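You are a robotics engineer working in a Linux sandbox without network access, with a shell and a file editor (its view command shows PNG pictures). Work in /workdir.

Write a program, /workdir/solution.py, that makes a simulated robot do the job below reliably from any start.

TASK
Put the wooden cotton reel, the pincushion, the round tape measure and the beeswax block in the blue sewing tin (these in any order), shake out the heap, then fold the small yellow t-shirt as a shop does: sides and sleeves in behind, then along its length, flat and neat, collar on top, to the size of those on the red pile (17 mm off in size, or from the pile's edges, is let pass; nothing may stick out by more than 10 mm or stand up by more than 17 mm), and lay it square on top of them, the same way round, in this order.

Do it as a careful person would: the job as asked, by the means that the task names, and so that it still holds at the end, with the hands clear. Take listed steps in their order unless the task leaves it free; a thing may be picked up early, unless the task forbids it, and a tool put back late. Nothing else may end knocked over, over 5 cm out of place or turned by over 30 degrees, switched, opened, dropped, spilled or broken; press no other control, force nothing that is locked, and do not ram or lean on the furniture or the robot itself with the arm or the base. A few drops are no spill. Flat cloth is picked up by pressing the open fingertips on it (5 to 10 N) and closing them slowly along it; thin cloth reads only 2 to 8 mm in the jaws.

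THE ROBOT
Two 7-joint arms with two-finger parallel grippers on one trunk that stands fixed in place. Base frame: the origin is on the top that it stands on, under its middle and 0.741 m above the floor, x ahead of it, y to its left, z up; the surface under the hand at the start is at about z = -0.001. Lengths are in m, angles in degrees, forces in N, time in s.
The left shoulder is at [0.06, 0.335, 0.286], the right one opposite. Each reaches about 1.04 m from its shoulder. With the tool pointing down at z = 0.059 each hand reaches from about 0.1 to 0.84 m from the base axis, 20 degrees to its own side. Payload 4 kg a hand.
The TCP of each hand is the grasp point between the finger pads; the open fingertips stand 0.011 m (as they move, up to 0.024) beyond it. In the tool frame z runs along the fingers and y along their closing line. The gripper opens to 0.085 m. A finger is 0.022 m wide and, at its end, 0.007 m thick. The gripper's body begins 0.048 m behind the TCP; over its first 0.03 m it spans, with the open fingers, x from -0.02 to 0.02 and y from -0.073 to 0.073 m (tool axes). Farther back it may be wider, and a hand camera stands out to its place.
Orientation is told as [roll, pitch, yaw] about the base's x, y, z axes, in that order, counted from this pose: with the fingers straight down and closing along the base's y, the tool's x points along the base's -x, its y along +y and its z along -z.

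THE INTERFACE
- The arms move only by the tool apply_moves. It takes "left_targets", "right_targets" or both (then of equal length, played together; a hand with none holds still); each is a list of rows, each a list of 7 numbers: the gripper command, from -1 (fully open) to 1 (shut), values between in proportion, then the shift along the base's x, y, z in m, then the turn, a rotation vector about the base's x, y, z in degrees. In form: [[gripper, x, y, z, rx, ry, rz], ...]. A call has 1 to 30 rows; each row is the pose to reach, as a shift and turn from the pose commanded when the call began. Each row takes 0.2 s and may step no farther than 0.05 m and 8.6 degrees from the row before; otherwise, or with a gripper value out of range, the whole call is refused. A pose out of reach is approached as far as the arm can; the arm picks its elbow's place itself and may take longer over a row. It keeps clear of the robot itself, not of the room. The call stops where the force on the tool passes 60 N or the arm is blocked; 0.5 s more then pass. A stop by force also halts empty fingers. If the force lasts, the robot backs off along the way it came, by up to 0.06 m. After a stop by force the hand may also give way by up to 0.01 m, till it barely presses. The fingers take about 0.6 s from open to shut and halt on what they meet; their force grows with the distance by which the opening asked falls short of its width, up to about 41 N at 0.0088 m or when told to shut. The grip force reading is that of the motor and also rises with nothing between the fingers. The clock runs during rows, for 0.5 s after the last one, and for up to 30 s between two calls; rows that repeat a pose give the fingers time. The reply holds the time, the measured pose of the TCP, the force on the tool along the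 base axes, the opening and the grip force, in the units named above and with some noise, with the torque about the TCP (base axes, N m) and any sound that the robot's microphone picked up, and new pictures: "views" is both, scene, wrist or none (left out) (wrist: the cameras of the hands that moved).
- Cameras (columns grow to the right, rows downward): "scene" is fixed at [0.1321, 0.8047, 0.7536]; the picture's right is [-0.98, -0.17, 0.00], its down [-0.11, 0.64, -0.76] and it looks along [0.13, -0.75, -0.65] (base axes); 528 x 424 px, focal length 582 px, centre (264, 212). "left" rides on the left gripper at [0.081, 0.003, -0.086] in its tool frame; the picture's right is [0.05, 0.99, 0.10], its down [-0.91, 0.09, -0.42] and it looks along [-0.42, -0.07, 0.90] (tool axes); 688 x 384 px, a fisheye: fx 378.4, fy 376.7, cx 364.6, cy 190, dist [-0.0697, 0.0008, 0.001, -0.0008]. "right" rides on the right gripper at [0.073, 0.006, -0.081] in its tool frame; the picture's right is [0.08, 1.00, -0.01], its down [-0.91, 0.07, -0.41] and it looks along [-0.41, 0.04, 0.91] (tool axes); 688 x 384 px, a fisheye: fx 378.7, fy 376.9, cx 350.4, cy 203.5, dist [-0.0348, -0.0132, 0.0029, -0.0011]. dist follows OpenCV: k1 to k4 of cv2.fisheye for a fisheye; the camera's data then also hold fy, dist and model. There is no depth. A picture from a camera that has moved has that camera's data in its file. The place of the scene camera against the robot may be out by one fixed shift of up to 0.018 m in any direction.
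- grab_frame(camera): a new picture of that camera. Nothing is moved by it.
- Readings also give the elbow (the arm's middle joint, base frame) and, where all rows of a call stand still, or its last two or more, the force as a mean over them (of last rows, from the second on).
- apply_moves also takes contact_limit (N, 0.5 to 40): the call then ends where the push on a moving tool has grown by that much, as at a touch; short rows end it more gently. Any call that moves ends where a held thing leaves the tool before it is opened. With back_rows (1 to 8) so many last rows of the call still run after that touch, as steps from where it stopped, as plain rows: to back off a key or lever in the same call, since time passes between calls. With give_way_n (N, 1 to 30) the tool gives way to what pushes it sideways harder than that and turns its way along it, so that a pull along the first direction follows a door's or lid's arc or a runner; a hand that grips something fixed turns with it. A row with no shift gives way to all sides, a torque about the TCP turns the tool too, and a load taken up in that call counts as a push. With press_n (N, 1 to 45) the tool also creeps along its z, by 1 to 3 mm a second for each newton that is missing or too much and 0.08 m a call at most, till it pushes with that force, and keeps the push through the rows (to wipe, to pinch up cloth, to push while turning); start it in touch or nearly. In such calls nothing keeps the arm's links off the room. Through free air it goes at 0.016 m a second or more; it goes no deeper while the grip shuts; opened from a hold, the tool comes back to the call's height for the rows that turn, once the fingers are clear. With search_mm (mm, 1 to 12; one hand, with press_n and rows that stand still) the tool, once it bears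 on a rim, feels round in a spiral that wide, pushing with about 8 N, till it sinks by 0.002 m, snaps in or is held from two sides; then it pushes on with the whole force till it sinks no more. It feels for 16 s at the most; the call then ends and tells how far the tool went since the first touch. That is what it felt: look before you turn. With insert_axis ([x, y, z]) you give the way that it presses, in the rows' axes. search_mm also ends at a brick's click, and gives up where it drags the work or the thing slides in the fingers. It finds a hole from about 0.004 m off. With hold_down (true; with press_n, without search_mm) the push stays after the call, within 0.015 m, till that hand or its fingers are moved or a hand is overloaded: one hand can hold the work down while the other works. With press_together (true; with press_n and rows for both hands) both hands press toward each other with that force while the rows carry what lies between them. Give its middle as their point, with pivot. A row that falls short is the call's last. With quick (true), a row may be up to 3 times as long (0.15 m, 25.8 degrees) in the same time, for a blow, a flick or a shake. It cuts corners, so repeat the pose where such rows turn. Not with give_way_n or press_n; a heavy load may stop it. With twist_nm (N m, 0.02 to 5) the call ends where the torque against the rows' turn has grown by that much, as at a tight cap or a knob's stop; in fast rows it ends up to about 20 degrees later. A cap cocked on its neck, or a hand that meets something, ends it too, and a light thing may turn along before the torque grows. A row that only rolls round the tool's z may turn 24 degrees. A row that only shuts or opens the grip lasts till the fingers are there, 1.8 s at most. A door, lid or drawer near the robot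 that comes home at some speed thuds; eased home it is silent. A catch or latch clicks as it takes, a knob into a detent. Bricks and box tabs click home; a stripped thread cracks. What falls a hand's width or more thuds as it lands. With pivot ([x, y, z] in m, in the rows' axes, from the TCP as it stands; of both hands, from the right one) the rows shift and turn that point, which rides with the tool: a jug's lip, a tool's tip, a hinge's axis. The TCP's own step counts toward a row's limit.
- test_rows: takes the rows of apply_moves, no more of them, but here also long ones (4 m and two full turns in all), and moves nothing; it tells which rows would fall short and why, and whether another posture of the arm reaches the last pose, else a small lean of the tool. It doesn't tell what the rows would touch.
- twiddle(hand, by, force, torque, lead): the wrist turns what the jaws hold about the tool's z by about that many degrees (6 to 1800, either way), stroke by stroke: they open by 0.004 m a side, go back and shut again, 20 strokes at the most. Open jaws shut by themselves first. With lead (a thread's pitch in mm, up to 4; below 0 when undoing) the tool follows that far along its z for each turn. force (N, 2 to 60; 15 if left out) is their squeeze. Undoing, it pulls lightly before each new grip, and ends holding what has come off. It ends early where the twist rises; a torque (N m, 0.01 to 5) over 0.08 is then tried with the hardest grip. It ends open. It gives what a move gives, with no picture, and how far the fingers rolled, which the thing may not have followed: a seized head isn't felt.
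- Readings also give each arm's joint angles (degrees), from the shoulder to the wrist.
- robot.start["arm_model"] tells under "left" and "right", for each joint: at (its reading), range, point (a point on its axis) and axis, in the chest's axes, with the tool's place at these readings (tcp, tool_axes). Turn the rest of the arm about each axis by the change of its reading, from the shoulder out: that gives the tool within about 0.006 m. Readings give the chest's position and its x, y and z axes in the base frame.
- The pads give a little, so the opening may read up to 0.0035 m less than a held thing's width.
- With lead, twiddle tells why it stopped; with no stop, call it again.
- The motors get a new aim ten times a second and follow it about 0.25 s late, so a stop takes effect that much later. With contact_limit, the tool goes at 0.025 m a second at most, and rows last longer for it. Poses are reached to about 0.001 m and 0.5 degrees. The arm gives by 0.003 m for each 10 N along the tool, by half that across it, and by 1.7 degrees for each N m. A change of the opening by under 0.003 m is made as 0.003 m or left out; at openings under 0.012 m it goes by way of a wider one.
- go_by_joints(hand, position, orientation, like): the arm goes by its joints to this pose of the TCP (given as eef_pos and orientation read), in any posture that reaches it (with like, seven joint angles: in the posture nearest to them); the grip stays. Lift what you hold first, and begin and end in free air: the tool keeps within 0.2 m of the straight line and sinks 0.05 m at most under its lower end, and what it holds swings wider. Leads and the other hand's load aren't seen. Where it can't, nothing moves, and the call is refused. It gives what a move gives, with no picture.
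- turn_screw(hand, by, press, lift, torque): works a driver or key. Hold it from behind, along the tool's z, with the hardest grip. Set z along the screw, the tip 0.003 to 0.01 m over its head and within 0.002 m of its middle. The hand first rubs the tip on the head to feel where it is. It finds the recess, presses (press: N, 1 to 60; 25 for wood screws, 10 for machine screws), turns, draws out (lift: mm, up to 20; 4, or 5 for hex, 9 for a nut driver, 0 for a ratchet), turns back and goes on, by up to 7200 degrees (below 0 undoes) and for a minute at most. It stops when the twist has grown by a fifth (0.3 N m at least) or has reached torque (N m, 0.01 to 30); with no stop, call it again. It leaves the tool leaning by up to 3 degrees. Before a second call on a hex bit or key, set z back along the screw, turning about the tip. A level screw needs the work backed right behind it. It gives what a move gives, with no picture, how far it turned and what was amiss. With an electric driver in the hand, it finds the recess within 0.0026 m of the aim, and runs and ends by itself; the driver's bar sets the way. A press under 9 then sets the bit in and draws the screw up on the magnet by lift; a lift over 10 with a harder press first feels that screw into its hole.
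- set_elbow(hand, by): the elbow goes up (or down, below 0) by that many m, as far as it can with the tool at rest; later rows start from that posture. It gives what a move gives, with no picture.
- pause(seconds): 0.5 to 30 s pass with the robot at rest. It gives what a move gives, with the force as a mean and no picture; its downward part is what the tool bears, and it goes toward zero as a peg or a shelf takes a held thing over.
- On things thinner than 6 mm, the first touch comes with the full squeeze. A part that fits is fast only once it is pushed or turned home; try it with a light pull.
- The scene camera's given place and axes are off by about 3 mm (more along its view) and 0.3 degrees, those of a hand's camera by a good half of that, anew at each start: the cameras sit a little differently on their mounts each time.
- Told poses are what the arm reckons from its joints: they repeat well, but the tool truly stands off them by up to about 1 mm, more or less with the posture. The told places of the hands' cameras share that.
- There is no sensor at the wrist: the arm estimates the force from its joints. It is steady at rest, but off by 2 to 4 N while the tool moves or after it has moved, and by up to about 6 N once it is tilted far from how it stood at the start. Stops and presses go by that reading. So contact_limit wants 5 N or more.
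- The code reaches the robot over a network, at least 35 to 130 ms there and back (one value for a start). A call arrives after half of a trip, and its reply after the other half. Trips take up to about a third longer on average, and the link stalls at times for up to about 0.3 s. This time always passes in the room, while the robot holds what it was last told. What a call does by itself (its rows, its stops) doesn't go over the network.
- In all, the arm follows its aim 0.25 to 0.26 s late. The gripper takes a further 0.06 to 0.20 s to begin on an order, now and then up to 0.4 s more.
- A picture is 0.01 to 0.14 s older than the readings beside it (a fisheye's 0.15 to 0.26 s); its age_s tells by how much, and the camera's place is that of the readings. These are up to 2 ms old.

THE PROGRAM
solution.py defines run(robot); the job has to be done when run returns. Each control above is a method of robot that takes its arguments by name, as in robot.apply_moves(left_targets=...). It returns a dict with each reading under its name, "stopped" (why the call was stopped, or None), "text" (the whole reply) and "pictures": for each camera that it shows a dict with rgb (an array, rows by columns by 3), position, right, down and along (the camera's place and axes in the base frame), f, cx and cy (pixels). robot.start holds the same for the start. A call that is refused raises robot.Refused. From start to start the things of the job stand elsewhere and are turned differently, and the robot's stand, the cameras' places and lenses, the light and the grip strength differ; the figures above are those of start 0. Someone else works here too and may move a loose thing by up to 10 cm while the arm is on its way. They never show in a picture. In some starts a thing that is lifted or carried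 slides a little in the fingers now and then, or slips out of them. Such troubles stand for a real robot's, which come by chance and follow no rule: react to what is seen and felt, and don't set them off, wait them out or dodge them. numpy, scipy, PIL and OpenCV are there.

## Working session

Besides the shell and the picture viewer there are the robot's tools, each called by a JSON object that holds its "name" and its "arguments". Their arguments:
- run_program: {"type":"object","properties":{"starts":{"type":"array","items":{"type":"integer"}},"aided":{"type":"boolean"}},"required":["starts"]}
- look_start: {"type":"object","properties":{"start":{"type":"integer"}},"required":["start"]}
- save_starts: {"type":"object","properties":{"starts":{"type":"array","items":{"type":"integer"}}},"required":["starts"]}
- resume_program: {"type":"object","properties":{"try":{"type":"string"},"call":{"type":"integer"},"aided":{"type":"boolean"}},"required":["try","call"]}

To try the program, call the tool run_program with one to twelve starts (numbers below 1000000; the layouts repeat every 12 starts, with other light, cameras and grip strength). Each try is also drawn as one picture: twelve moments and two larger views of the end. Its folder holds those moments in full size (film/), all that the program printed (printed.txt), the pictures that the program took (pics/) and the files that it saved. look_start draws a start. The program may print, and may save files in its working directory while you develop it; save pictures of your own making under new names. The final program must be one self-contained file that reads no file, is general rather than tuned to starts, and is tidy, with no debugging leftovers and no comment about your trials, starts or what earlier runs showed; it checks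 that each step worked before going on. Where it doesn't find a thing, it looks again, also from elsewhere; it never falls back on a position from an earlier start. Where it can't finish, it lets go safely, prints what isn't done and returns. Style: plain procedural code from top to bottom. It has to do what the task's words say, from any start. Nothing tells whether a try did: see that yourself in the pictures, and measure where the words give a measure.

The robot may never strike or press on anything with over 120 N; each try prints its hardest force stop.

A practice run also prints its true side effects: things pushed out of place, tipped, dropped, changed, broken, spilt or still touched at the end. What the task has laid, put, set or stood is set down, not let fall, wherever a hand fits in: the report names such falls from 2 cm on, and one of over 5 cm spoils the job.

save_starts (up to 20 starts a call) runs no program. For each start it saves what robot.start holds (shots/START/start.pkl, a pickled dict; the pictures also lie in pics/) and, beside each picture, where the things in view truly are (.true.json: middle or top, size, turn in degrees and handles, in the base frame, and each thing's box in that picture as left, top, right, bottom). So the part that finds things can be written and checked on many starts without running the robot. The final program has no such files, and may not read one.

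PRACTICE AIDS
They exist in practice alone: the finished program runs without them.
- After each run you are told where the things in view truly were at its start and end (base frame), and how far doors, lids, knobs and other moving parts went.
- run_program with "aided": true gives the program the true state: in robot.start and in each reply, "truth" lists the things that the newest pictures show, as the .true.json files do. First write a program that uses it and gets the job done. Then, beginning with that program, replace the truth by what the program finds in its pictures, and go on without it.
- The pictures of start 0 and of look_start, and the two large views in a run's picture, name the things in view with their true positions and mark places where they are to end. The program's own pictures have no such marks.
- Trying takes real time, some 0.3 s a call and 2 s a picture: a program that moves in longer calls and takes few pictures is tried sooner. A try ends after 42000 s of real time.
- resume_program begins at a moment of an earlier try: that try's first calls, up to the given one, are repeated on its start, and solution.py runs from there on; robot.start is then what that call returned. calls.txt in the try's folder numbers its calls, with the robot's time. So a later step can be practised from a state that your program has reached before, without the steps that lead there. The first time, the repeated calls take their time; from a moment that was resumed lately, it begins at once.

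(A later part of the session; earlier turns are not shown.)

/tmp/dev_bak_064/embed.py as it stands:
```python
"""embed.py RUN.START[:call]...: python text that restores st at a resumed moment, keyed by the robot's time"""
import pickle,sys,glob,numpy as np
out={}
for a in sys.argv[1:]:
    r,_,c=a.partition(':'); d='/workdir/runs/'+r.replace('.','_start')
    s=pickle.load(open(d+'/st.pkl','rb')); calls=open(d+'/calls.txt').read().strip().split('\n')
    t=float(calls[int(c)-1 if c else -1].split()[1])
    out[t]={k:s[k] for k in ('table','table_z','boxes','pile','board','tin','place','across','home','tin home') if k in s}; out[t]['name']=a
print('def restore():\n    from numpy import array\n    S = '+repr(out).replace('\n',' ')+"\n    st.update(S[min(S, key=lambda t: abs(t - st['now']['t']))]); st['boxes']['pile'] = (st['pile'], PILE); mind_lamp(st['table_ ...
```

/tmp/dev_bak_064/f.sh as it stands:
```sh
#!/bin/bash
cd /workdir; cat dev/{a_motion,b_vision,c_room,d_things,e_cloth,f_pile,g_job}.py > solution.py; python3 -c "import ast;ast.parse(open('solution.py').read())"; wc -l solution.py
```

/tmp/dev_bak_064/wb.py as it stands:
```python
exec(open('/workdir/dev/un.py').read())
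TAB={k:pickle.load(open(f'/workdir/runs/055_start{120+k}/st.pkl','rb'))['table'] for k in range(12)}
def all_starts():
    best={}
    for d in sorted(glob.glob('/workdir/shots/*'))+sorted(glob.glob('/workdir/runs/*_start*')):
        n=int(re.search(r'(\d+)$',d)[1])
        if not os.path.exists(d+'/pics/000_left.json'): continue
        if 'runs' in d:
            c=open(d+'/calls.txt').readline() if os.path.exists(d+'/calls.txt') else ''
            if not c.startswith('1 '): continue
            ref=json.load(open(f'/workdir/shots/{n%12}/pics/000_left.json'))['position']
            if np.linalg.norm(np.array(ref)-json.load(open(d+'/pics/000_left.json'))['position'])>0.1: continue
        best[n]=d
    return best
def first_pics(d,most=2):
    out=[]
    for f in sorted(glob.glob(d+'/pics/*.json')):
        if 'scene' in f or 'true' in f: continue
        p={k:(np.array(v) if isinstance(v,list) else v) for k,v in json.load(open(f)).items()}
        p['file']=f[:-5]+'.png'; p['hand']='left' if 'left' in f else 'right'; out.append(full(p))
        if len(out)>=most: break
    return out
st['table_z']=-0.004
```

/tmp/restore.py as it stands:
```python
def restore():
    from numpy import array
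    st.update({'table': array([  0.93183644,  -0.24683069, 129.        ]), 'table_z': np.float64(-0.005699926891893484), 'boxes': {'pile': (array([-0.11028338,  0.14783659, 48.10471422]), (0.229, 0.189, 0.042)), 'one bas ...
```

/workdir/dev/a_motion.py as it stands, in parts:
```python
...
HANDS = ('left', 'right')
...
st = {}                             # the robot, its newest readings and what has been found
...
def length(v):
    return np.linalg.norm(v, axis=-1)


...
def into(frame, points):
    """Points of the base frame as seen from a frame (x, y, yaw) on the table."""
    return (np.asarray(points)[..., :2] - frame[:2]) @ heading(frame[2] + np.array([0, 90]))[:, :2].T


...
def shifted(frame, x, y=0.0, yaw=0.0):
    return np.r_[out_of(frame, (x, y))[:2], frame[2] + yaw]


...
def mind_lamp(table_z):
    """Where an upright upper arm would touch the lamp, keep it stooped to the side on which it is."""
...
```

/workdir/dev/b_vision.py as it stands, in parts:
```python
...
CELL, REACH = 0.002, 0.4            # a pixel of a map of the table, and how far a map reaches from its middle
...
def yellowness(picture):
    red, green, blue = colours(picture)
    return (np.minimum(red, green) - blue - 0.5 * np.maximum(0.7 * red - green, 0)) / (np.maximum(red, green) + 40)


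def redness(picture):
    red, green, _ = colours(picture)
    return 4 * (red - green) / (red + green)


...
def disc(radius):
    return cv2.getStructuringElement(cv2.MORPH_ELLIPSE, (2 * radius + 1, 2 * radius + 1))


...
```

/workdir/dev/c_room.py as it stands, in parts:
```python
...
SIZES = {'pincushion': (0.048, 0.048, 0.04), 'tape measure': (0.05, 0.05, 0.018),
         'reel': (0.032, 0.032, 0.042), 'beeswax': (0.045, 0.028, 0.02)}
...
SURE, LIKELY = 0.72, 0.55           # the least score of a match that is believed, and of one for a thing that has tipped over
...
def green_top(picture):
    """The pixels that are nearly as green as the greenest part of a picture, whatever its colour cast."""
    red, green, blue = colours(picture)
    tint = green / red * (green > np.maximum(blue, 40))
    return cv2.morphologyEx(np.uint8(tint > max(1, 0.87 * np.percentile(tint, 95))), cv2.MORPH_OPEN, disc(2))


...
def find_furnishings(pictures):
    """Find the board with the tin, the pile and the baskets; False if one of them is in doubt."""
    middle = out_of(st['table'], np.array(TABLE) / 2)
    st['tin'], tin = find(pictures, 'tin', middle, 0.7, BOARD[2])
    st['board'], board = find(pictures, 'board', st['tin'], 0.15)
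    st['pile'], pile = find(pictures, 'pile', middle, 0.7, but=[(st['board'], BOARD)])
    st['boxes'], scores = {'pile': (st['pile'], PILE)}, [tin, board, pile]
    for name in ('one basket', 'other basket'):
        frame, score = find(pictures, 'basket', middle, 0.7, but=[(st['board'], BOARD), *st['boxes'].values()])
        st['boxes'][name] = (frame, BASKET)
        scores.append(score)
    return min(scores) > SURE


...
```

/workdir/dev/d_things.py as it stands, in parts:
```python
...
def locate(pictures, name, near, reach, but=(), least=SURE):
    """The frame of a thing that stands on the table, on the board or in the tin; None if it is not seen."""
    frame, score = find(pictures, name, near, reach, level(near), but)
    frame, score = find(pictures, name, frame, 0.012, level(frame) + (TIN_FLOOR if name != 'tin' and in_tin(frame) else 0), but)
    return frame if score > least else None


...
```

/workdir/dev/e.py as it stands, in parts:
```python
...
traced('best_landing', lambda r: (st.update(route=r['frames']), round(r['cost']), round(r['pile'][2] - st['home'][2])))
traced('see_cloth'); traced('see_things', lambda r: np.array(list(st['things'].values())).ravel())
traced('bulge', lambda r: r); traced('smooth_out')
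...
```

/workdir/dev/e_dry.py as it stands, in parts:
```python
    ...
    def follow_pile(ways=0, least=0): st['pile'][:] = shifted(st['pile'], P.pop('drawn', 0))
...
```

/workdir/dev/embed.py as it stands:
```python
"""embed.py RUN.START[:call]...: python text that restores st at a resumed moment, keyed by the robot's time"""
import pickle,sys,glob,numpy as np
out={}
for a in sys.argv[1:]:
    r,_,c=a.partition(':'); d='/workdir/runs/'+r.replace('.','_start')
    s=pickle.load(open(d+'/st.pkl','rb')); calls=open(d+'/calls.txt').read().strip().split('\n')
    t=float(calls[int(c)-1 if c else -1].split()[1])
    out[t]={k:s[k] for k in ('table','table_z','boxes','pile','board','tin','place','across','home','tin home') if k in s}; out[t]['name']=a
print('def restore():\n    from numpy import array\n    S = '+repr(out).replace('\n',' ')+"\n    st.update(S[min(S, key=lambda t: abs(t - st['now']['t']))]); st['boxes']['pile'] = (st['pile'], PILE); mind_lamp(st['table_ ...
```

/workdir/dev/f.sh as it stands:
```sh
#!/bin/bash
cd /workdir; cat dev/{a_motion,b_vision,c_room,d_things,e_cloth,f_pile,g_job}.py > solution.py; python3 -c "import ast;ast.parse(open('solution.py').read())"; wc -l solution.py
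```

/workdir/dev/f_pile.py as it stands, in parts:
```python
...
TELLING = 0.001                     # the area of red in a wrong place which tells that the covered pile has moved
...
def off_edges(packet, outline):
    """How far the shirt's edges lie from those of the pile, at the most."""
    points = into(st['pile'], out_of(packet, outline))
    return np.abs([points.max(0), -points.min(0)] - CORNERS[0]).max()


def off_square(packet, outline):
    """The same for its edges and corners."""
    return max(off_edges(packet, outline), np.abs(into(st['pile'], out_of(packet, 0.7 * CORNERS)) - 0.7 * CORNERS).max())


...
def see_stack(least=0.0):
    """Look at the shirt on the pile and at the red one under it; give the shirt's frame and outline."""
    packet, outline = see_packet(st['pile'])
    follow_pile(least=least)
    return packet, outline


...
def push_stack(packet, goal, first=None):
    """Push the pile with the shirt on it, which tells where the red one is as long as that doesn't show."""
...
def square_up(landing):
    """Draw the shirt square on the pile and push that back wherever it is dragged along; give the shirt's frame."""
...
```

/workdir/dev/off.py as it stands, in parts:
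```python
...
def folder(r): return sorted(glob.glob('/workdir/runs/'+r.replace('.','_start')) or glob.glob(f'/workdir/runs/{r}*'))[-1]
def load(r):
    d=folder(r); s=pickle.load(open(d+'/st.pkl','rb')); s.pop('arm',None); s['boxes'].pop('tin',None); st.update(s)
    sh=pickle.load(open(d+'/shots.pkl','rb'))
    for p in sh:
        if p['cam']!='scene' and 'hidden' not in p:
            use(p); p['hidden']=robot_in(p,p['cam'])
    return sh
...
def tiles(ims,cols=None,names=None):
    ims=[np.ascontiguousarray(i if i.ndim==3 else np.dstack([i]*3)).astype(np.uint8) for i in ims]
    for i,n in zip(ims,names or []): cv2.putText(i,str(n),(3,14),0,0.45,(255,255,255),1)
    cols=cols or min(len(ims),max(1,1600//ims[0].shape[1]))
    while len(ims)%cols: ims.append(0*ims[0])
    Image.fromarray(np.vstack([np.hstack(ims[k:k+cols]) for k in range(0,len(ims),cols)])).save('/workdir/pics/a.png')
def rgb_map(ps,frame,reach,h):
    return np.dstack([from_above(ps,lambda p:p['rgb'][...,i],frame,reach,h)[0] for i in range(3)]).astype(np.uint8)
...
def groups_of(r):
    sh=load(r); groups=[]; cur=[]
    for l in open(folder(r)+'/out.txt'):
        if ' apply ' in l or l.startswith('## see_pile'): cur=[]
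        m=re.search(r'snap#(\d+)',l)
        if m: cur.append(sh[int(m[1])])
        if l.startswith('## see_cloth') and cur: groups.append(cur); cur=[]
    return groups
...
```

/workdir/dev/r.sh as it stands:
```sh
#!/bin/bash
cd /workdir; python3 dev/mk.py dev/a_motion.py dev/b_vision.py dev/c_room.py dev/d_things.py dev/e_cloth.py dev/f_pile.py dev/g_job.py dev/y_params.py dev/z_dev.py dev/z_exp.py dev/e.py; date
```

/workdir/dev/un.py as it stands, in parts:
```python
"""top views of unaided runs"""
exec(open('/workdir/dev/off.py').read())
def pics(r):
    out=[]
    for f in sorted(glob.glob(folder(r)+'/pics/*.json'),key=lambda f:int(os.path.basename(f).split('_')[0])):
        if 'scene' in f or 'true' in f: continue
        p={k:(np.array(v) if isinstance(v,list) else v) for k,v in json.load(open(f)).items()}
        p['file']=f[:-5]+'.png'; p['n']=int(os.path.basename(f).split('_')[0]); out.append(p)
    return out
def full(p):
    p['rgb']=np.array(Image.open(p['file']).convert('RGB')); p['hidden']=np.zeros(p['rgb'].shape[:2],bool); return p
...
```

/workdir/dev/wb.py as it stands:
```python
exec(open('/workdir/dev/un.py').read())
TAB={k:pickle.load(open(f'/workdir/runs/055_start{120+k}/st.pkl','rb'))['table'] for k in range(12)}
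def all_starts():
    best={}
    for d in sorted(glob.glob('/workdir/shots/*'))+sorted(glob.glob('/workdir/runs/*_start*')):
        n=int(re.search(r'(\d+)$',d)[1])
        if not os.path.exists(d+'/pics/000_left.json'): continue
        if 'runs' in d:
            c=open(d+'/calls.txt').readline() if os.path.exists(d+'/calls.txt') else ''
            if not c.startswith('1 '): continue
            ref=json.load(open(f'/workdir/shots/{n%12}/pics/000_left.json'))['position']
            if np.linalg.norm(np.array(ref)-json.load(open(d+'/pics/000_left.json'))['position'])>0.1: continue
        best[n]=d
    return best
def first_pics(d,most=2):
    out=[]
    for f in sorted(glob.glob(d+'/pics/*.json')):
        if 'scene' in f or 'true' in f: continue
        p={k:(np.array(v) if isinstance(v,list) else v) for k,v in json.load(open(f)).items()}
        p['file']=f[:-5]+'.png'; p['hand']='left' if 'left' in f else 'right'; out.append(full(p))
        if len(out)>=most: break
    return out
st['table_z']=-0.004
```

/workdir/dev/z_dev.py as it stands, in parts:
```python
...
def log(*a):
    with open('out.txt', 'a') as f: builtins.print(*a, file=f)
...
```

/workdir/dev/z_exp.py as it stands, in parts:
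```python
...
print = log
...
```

```bash
cd /workdir; cp dev/e_main.py dev/e.py; python3 dev/embed.py 055.121 >> dev/e.py; cat >> dev/e.py <<'E'
def main():
    restore(); st['table_z'] = -0.0065; mind_lamp(st['table_z']); st['boxes'].pop('tin')
    ref = np.array([0.116, 0.533, 352.0]); st['pile'][:] = shifted(ref, 0.022, -0.019, -14)
    push_stack(square_up(shifted(ref, 0.012, -0.027, -20)), st['home'])
    packet, outline = see_stack(TELLING)
    log('## result', off_edges(packet, outline), off_square(packet, outline), st['pile'])
E
dev/r.sh
```

```text
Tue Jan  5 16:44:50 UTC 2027
```

{"name": "resume_program", "arguments": {"try": "064_start2005", "call": 237}}

```text
start 2005: the program ran to its end; ended at 681 s after 16 calls; force stops 0; side effects: none; picture: runs/066_start2005/film.png
truly, at the start (base frame, m): wooden cotton reel middle [0.469, 0.173, 0.025], turned -149.0 degrees; blue sewing tin inside top [0.49, 0.042, 0.008], turned 107.0 degrees; pincushion middle [0.472, 0.23, 0.024], turned 50.0 degrees; round tape measure middle [0.393, 0.204, 0.013], turned -54.0 degrees; beeswax block middle [0.424, 0.135, 0.014], turned 85.0 degrees; small yellow t-shirt middle [0.168, 0.163, 0.025], its own corners (two of the hem, then the upper outer ends) [[0.149, 0.084, -0.006], [0.162, 0.157, -0.006], [0.28, 0.183, -0.006], [0.078, 0.129, -0.006]], the middle of its top edge [0.213, 0.239, -0.001], 21% lying open; blue sewing tin middle [0.49, 0.042, 0.022], turned 107.0 degrees; mending board middle [0.469, 0.109, -0.001], turned -73.0 degrees; dark willow basket middle [0.391, -0.208, 0.031], turned 12.0 degrees
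truly, at the end (base frame, m): wooden cotton reel middle [0.605, 0.606, 0.018], turned -44.0 degrees; blue sewing tin inside top [0.638, 0.57, -0.003], turned -179.0 degrees; pincushion middle [0.606, 0.543, 0.017], turned 124.0 degrees; round tape measure middle [0.673, 0.541, 0.006], turned 20.0 degrees; beeswax block middle [0.672, 0.607, 0.007], turned -179.0 degrees; small yellow t-shirt middle [0.112, 0.518, 0.042], its own corners (two of the hem, then the upper outer ends) [[0.167, 0.489, 0.043], [0.137, 0.459, 0.048], [0.097, 0.475, 0.054], [0.232, 0.645, 0.003]], the middle of its top edge [0.196, 0.416, 0.036], 35% lying open; folded red t-shirt middle [0.114, 0.498, 0.024], turned -119.0 degrees; folded red t-shirt middle [0.121, 0.501, 0.003], turned -120.0 degrees
```

```bash
cd /workdir; cut -c1-190 runs/066_start2005/out.txt; cat > /tmp/s7.py <<'E'
exec(open('/workdir/dev/un.py').read())
sh=load(sys.argv[1]); fr=np.array([0.116,0.533,-8]); CELL=0.0015; ims=[]
for p in sh:
    im=rgb_map([p],fr,0.22,0.048); c=(len(im)-1)//2; cv2.rectangle(im,(c-61,c-73),(c+61,c+73),(255,255,255),1); ims.append(im[::-1,::-1])
tiles(ims,5,[p['call'] for p in sh])
E
python3 /tmp/s7.py 066.2005
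```

```text
[1] snap#0 left 
[2] snap#1 right 
## resumed 055.121
[3] go_by 5s t 663.0 +7.0 cpu 1.1 | r [0.322 0.31  0.368] lean 32 gap 0.025 F [-0.7, -0.8, -3.3] q [55, 34, -7, 53, -17, 68, -33]
[4] go_by 1s t 664.8 +1.8 | r [0.235 0.362 0.379] lean 33 gap 0.025 F [0.7, -1.1, -4.0] q [67, 35, -1, 50, -17, 68, -12]
[5] snap#2 right 
[6] go_by 2s t 667.0 +2.2 | r [0.121 0.387 0.3  ] lean 15 gap 0.025 F [-0.3, 0.1, -2.0] q [83, 53, 3, 23, -9, 91, -25]
[7] snap#3 right 
[8] go_by 3s t 671.4 +4.4 | r [ 0.64  -0.12   0.475] lean 46 gap 0.025 F [0.4, 0.8, -1.0] q [68, 16, 48, 76, 12, 53, 18]
[9] go_by 3s t 674.5 +3.1 | r [ 0.043 -0.236  0.241] lean 33 gap 0.025 F [1.6, 0.8, 3.3] q [96, 2, 13, 124, -5, 87, -26]
[10] go_by 2s t 677.2 +2.7 | r [0.048 0.036 0.232] lean 6 gap 0.025 F [1.3, 0.5, 0.6] q [100, 14, 6, 101, 4, 69, -6]
[11] go_by 1s t 678.6 +1.4 | r [0.004 0.171 0.255] lean 13 gap 0.025 F [0.0, 2.7, -1.1] q [102, 20, 0, 89, 8, 61, 4]
[12] go_by 2s t 680.9 +2.3 | r [-0.039  0.264  0.287] lean 33 gap 0.025 F [0.6, 0.1, -2.7] q [105, 19, 1, 94, 15, 37, -23]
[13] snap#4 right 
## see_cloth call 13 
## overlap 0.53
Traceback (most recent call last):
  File "solution.py", line 2041, in run
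    try: main()
         ~~~~^^
  File "solution.py", line 2127, in main
    push_stack(square_up(shifted(ref, 0.012, -0.027, -20)), st['home'])
               ~~~~~~~~~^^^^^^^^^^^^^^^^^^^^^^^^^^^^^^^^^^
  File "solution.py", line 1749, in square_up
    packet, outline = see_stack()
                      ~~~~~~~~~^^
  File "solution.py", line 2089, in g
    r = f(*a, **k); log('##', name, 'call', DEV['n'], show(r)); keep(); return r
  File "solution.py", line 1675, in see_stack
    packet, outline = see_packet(st['pile'])
                      ~~~~~~~~~~^^^^^^^^^^^^
  File "solution.py", line 2089, in g
    r = f(*a, **k); log('##', name, 'call', DEV['n'], show(r)); keep(); return r
  File "solution.py", line 1450, in see_packet
    expect(overlap(outline, CORNERS) > 0.75, 'the folded shirt is out of shape')
    ~~~~~~^^^^^^^^^^^^^^^^^^^^^^^^^^^^^^^^^^^^^^^^^^^^^^^^^^^^^^^^^^^^^^^^^^^^^^
  File "solution.py", line 34, in expect
    raise Failed(trouble)
<run_path>.Failed: the folded shirt is out of shape

real total 1846
```

View /workdir/pics/a.png

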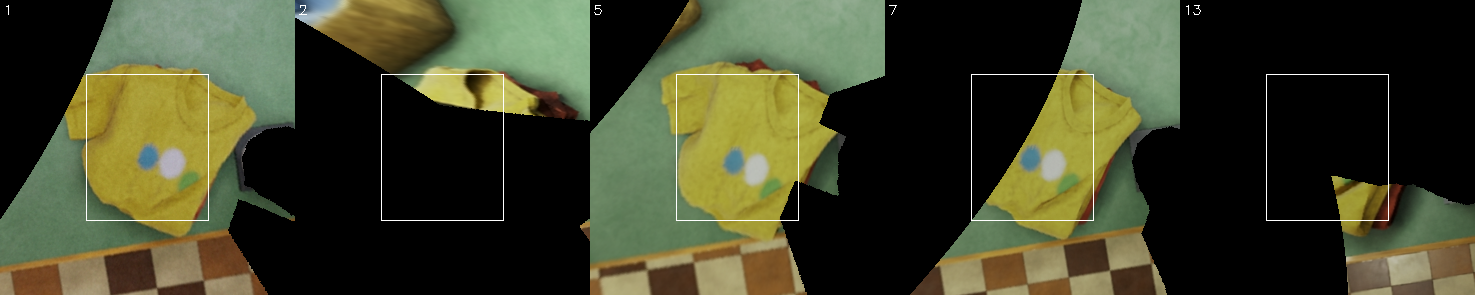

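```bash
cd /workdir; dev/f.sh; cat > /tmp/s8.py <<'E'
exec(open('/workdir/dev/un.py').read())
load('055.121'); st['table_z']=-0.0065; ref=np.array([0.116,0.533,352.0]); P_={p['n']:p for p in pics('064.2005')}
st['pile']=shifted(ref,0.022,-0.019,-14)
for ns,least in (((284,),0),((294,),TELLING),((305,),TELLING)):
    st['pictures']=[full(P_[n]) for n in ns]; b=st['pile'].copy(); follow_pile(least=least); print(ns,into(b,st['pile']),st['pile'])
st['pile']=np.array([0.126,0.528,-7.]); st['pictures']=[full(P_[n]) for n in (485,487)]; follow_pile(least=TELLING); print(st['pile'],'true 0.083 0.534 -2')
E
python3 /tmp/s8.py; cat > /tmp/s9.py <<'E'
exec(open('/workdir/dev/off.py').read())
def cast(ps,g): return [dict(p,rgb=np.clip(p['rgb']*np.array(g),0,255).astype(np.uint8)) for p in ps]
G=((1,1,1),(0.88,1,1),(1.12,1,1),(1,1,0.88),(1,1,1.12),(0.75,0.75,0.75),(1.25,1.25,1.25))
for d in sorted(glob.glob('/workdir/runs/%s*/shots.pkl'%sys.argv[1])):
    r=d.split('/')[-2].replace('_start','.'); sh=load(r); cur=[]; grp={}
    for l in open(folder(r)+'/out.txt'):
        m=re.search(r'snap#(\d+)',l)
        if m: cur.append(sh[int(m[1])])
        m=re.match(r'## (survey|see_things|see_pile|fill_tin)',l)
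        if m: grp.setdefault(m[1],cur); cur=[]
    ref=None; out=[]
    for g in G:
        ps=cast(grp['survey'],g); S=[]; _f=find
        def find(*a,**k): x=_f(*a,**k); S.append(x[1]); return x
        find_furnishings(ps); F=[st['tin'],st['board'],st['pile'],*sorted([st['boxes'][n][0] for n in ('one basket','other basket')],key=lambda f:f[1])]
        sc=list(S); ps=cast(grp['see_things'],g); th={}
        for name in reversed(SIZES):
            th[name]=locate(ps,name,st['board'],0.24,[(f,SIZES[o]) for o,f in th.items()],0); sc.append(S[-1]); F.append(th[name])
        find=_f; F=np.array(F)[:,:2]; ref=F if ref is None else ref
        out.append(sc); e=length(F-ref)
        if e.max()>0.012 or min(sc)<SURE: print(r,g,np.array(sc),e)
    print(r,np.min(out,0),flush=True)
E
export OMP_NUM_THREADS=1; (timeout 550 python3 /tmp/s9.py 055 > /tmp/o1 2>&1 &  timeout 550 python3 /tmp/s9.py 056 > /tmp/o2 2>&1; wait); cat /tmp/o1 /tmp/o2
```

```text
1991 solution.py
(284,) [-0.006 -0.002] [  0.129   0.512 338.   ]
(294,) [-0.036 -0.   ] [  0.095   0.525 341.   ]
(305,) [0. 0.] [  0.095   0.525 341.   ]
[ 0.085  0.537 -2.   ] true 0.083 0.534 -2
055.120 [1.167 1.074 1.033 1.23  0.904 1.279 1.316 1.255 1.248]
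055.121 [1.213 1.131 1.08  1.258 1.02  1.177 1.256 1.176 1.25 ]
055.122 [1.16  1.158 1.059 1.322 0.748 1.077 1.28  1.282 0.987]
055.123 (1, 1, 0.88) [1.036 1.103 0.946 1.312 0.783 1.353 1.339 1.359 1.051] [0.    0.    0.    0.    0.026 0.    0.    0.    0.   ]
055.123 [1.036 1.103 0.823 1.147 0.783 1.289 1.262 1.23  0.962]
055.124 [1.311 1.175 1.112 1.303 1.1   1.11  1.157 1.272 0.934]
055.125 [0.959 1.037 1.08  1.047 0.78  1.312 1.283 1.407 1.203]
055.126 (1, 1, 0.88) [1.203 0.938 1.11  1.239 1.286 1.368 1.408 1.422 0.992] [0.    0.013 0.    0.    0.002 0.    0.    0.001 0.   ]
055.126 [1.158 0.938 1.086 1.167 1.286 1.242 1.212 1.331 0.954]
055.127 [1.244 1.104 1.08  1.349 0.852 1.339 1.335 1.271 1.033]
055.128 [1.171 1.084 0.832 1.206 0.954 1.277 1.41  1.363 1.134]
055.129 [1.22  1.139 1.024 1.192 1.276 1.191 1.193 1.18  1.157]
055.130 (1, 1, 0.88) [1.187 1.098 0.995 1.395 0.616 1.339 1.137 1.384 0.866] [0. 0. 0. 0. 0. 0. 0. 0. 0.]
055.130 [1.184 1.098 0.977 1.393 0.616 1.262 1.077 1.291 0.794]
055.131 [1.189 1.112 1.014 1.335 0.871 1.407 1.235 1.394 1.243]
056.132 [1.228 1.169 1.052 1.166 0.836 1.228 1.31  1.204 1.127]
056.133 [1.151 1.121 1.086 1.098 0.978 1.352 1.357 1.341 1.276]
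056.134 [0.938 0.978 0.98  1.227 0.722 1.238 1.383 1.324 1.16 ]
056.135 [1.079 1.083 1.041 1.362 0.856 1.351 1.347 1.262 0.941]
056.136 [1.193 1.125 1.103 1.045 1.064 1.351 1.259 1.299 1.055]
056.137 [1.154 1.116 1.077 0.986 0.753 1.288 1.274 1.313 0.853]
056.138 [1.204 1.056 1.014 1.206 1.039 1.202 1.355 1.316 1.001]
056.139 [1.389 1.123 0.901 1.18  1.242 1.351 1.197 1.423 1.137]
056.140 [1.195 1.072 0.867 1.218 0.991 1.246 1.338 1.285 1.026]
056.141 [1.25  1.109 1.056 1.285 1.296 1.284 1.262 1.358 1.166]
056.142 (0.88, 1, 1) [1.419 1.11  1.063 1.339 1.043 1.432 1.422 1.478 1.347] [0.    0.001 0.    0.    0.037 0.    0.001 0.    0.   ]
056.142 (1, 1, 1.12) [1.416 1.116 1.081 1.347 1.063 1.432 1.419 1.471 1.264] [0.    0.    0.    0.    0.037 0.    0.    0.    0.   ]
056.142 [1.393 1.097 1.062 1.325 0.793 1.398 1.38  1.432 1.253]
056.143 [1.143 1.156 1.025 1.374 0.865 1.182 1.322 1.36  1.312]
```

```bash
cd /workdir; cat > /tmp/w5.py <<'E'
exec(open('/workdir/dev/wb.py').read())
S=all_starts(); rows=[]
px=np.stack(np.meshgrid(np.arange(0,688),np.arange(0,384)),-1)
for n,d in S.items():
    for p in first_pics(d,8 if 'runs' in d else 2):
        m=cv2.erode(green_top(p),disc(6))>0; y=cv2.morphologyEx(yellowness(p),cv2.MORPH_OPEN,disc(4)); r=cv2.morphologyEx(redness(p),cv2.MORPH_OPEN,disc(4))
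        if m.sum()>3000: rows.append((n,p['hand']=='left',np.median(y[m]),np.percentile(y[m],97),y.max(),np.percentile(r[m],97)))
R=np.array(rows); print(np.percentile(R[:,2:],[0,2,10,50,90,98,100],axis=0)); print(R[np.argsort(-R[:,3])[:14]])
E
python3 /tmp/w5.py
```

```text
[[-0.105 -0.087  0.182 -0.712]
 [-0.052 -0.034  0.233 -0.584]
 [-0.03  -0.014  0.325 -0.471]
 [ 0.036  0.049  0.45  -0.294]
 [ 0.1    0.116  0.542 -0.133]
 [ 0.134  0.143  0.591 -0.042]
 [ 0.182  0.201  0.652 -0.024]]
[[1012.       1.       0.182    0.201    0.458   -0.105]
 [1012.       1.       0.175    0.201    0.469   -0.166]
 [1012.       1.       0.164    0.195    0.316   -0.177]
 [2007.       0.       0.14     0.151    0.497   -0.107]
 [2007.       0.       0.138    0.15     0.489   -0.099]
 [  55.       0.       0.129    0.147    0.275   -0.147]
 [1008.       1.       0.136    0.146    0.537   -0.189]
 [1008.       1.       0.134    0.145    0.434   -0.17 ]
 [1008.       1.       0.133    0.144    0.469   -0.157]
 [   7.       0.       0.135    0.144    0.495   -0.144]
 [   7.       0.       0.136    0.143    0.493   -0.168]
 [   7.       0.       0.135    0.143    0.452   -0.137]
 [1008.       1.       0.136    0.143    0.538   -0.209]
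 [   7.       0.       0.135    0.143    0.388   -0.175]]
```

```bash
cd /workdir; cat > /tmp/w6.py <<'E'
exec(open('/workdir/dev/wb.py').read())
rows=[]
for d in sorted(glob.glob('/workdir/runs/05[2567]_*')+glob.glob('/workdir/runs/064_*')):
    r=d.split('/')[-1].replace('_start','.'); ps=pics(r)
    for hand in HANDS:
        mine=[p for p in ps if hand in p['file']]
        if len(mine)<6: continue
        p=full(mine[0]); c=np.median(p['rgb'][green_top(p)>0],0); got=[]
        for p in mine[3::2]:
            y=yellowness(full(p)); y=cv2.morphologyEx(y,cv2.MORPH_OPEN,disc(8)); red=redness(p)
            m=cv2.morphologyEx(np.uint8((y>max(0.6*y.max(),0.21))&(red<0.45)),cv2.MORPH_OPEN,disc(15))>0; t=cv2.erode(green_top(p),disc(6))>0
            if m.sum()>6000 and t.sum()>6000: got.append(np.r_[np.median(p['rgb'][m],0),np.median(p['rgb'][t],0)])
            del p['rgb']
        for g in got: rows.append(np.r_[float(r.split('.')[1]),hand=='left',c,g])
R=np.array(rows); np.save('/tmp/R6.npy',R); print(len(R))
ch=R[:,2:5]/R[:,3:4]; print(np.percentile(ch,[0,5,50,95,100],axis=0)); ref=np.median(ch,0)
def yel(c): r,g,b=c.T; return (np.minimum(r,g)-b-0.5*np.maximum(0.7*r-g,0))/(np.maximum(r,g)+40)
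for k in (0,0.5,0.75,1):
    g=(ref/ch)**k; s,t=yel(np.minimum(R[:,5:8]*g,255)),yel(np.minimum(R[:,8:11]*g,255))
    print(k,np.percentile(s,[0,1,5,50,95]),np.percentile(t,[5,50,95,99,100]))
E
python3 /tmp/w6.py
```

```text
1519
[[0.654 1.    0.581]
 [0.71  1.    0.676]
 [0.813 1.    0.751]
 [0.899 1.    0.877]
 [0.93  1.    0.9  ]]
0 [0.226 0.312 0.346 0.463 0.561] [-0.034  0.032  0.124  0.135  0.184]
0.5 [0.208 0.338 0.365 0.458 0.539] [0.006 0.04  0.085 0.095 0.115]
0.75 [0.198 0.343 0.37  0.453 0.54 ] [0.023 0.043 0.068 0.077 0.092]
1 [0.189 0.346 0.367 0.453 0.547] [0.031 0.047 0.06  0.067 0.088]
```

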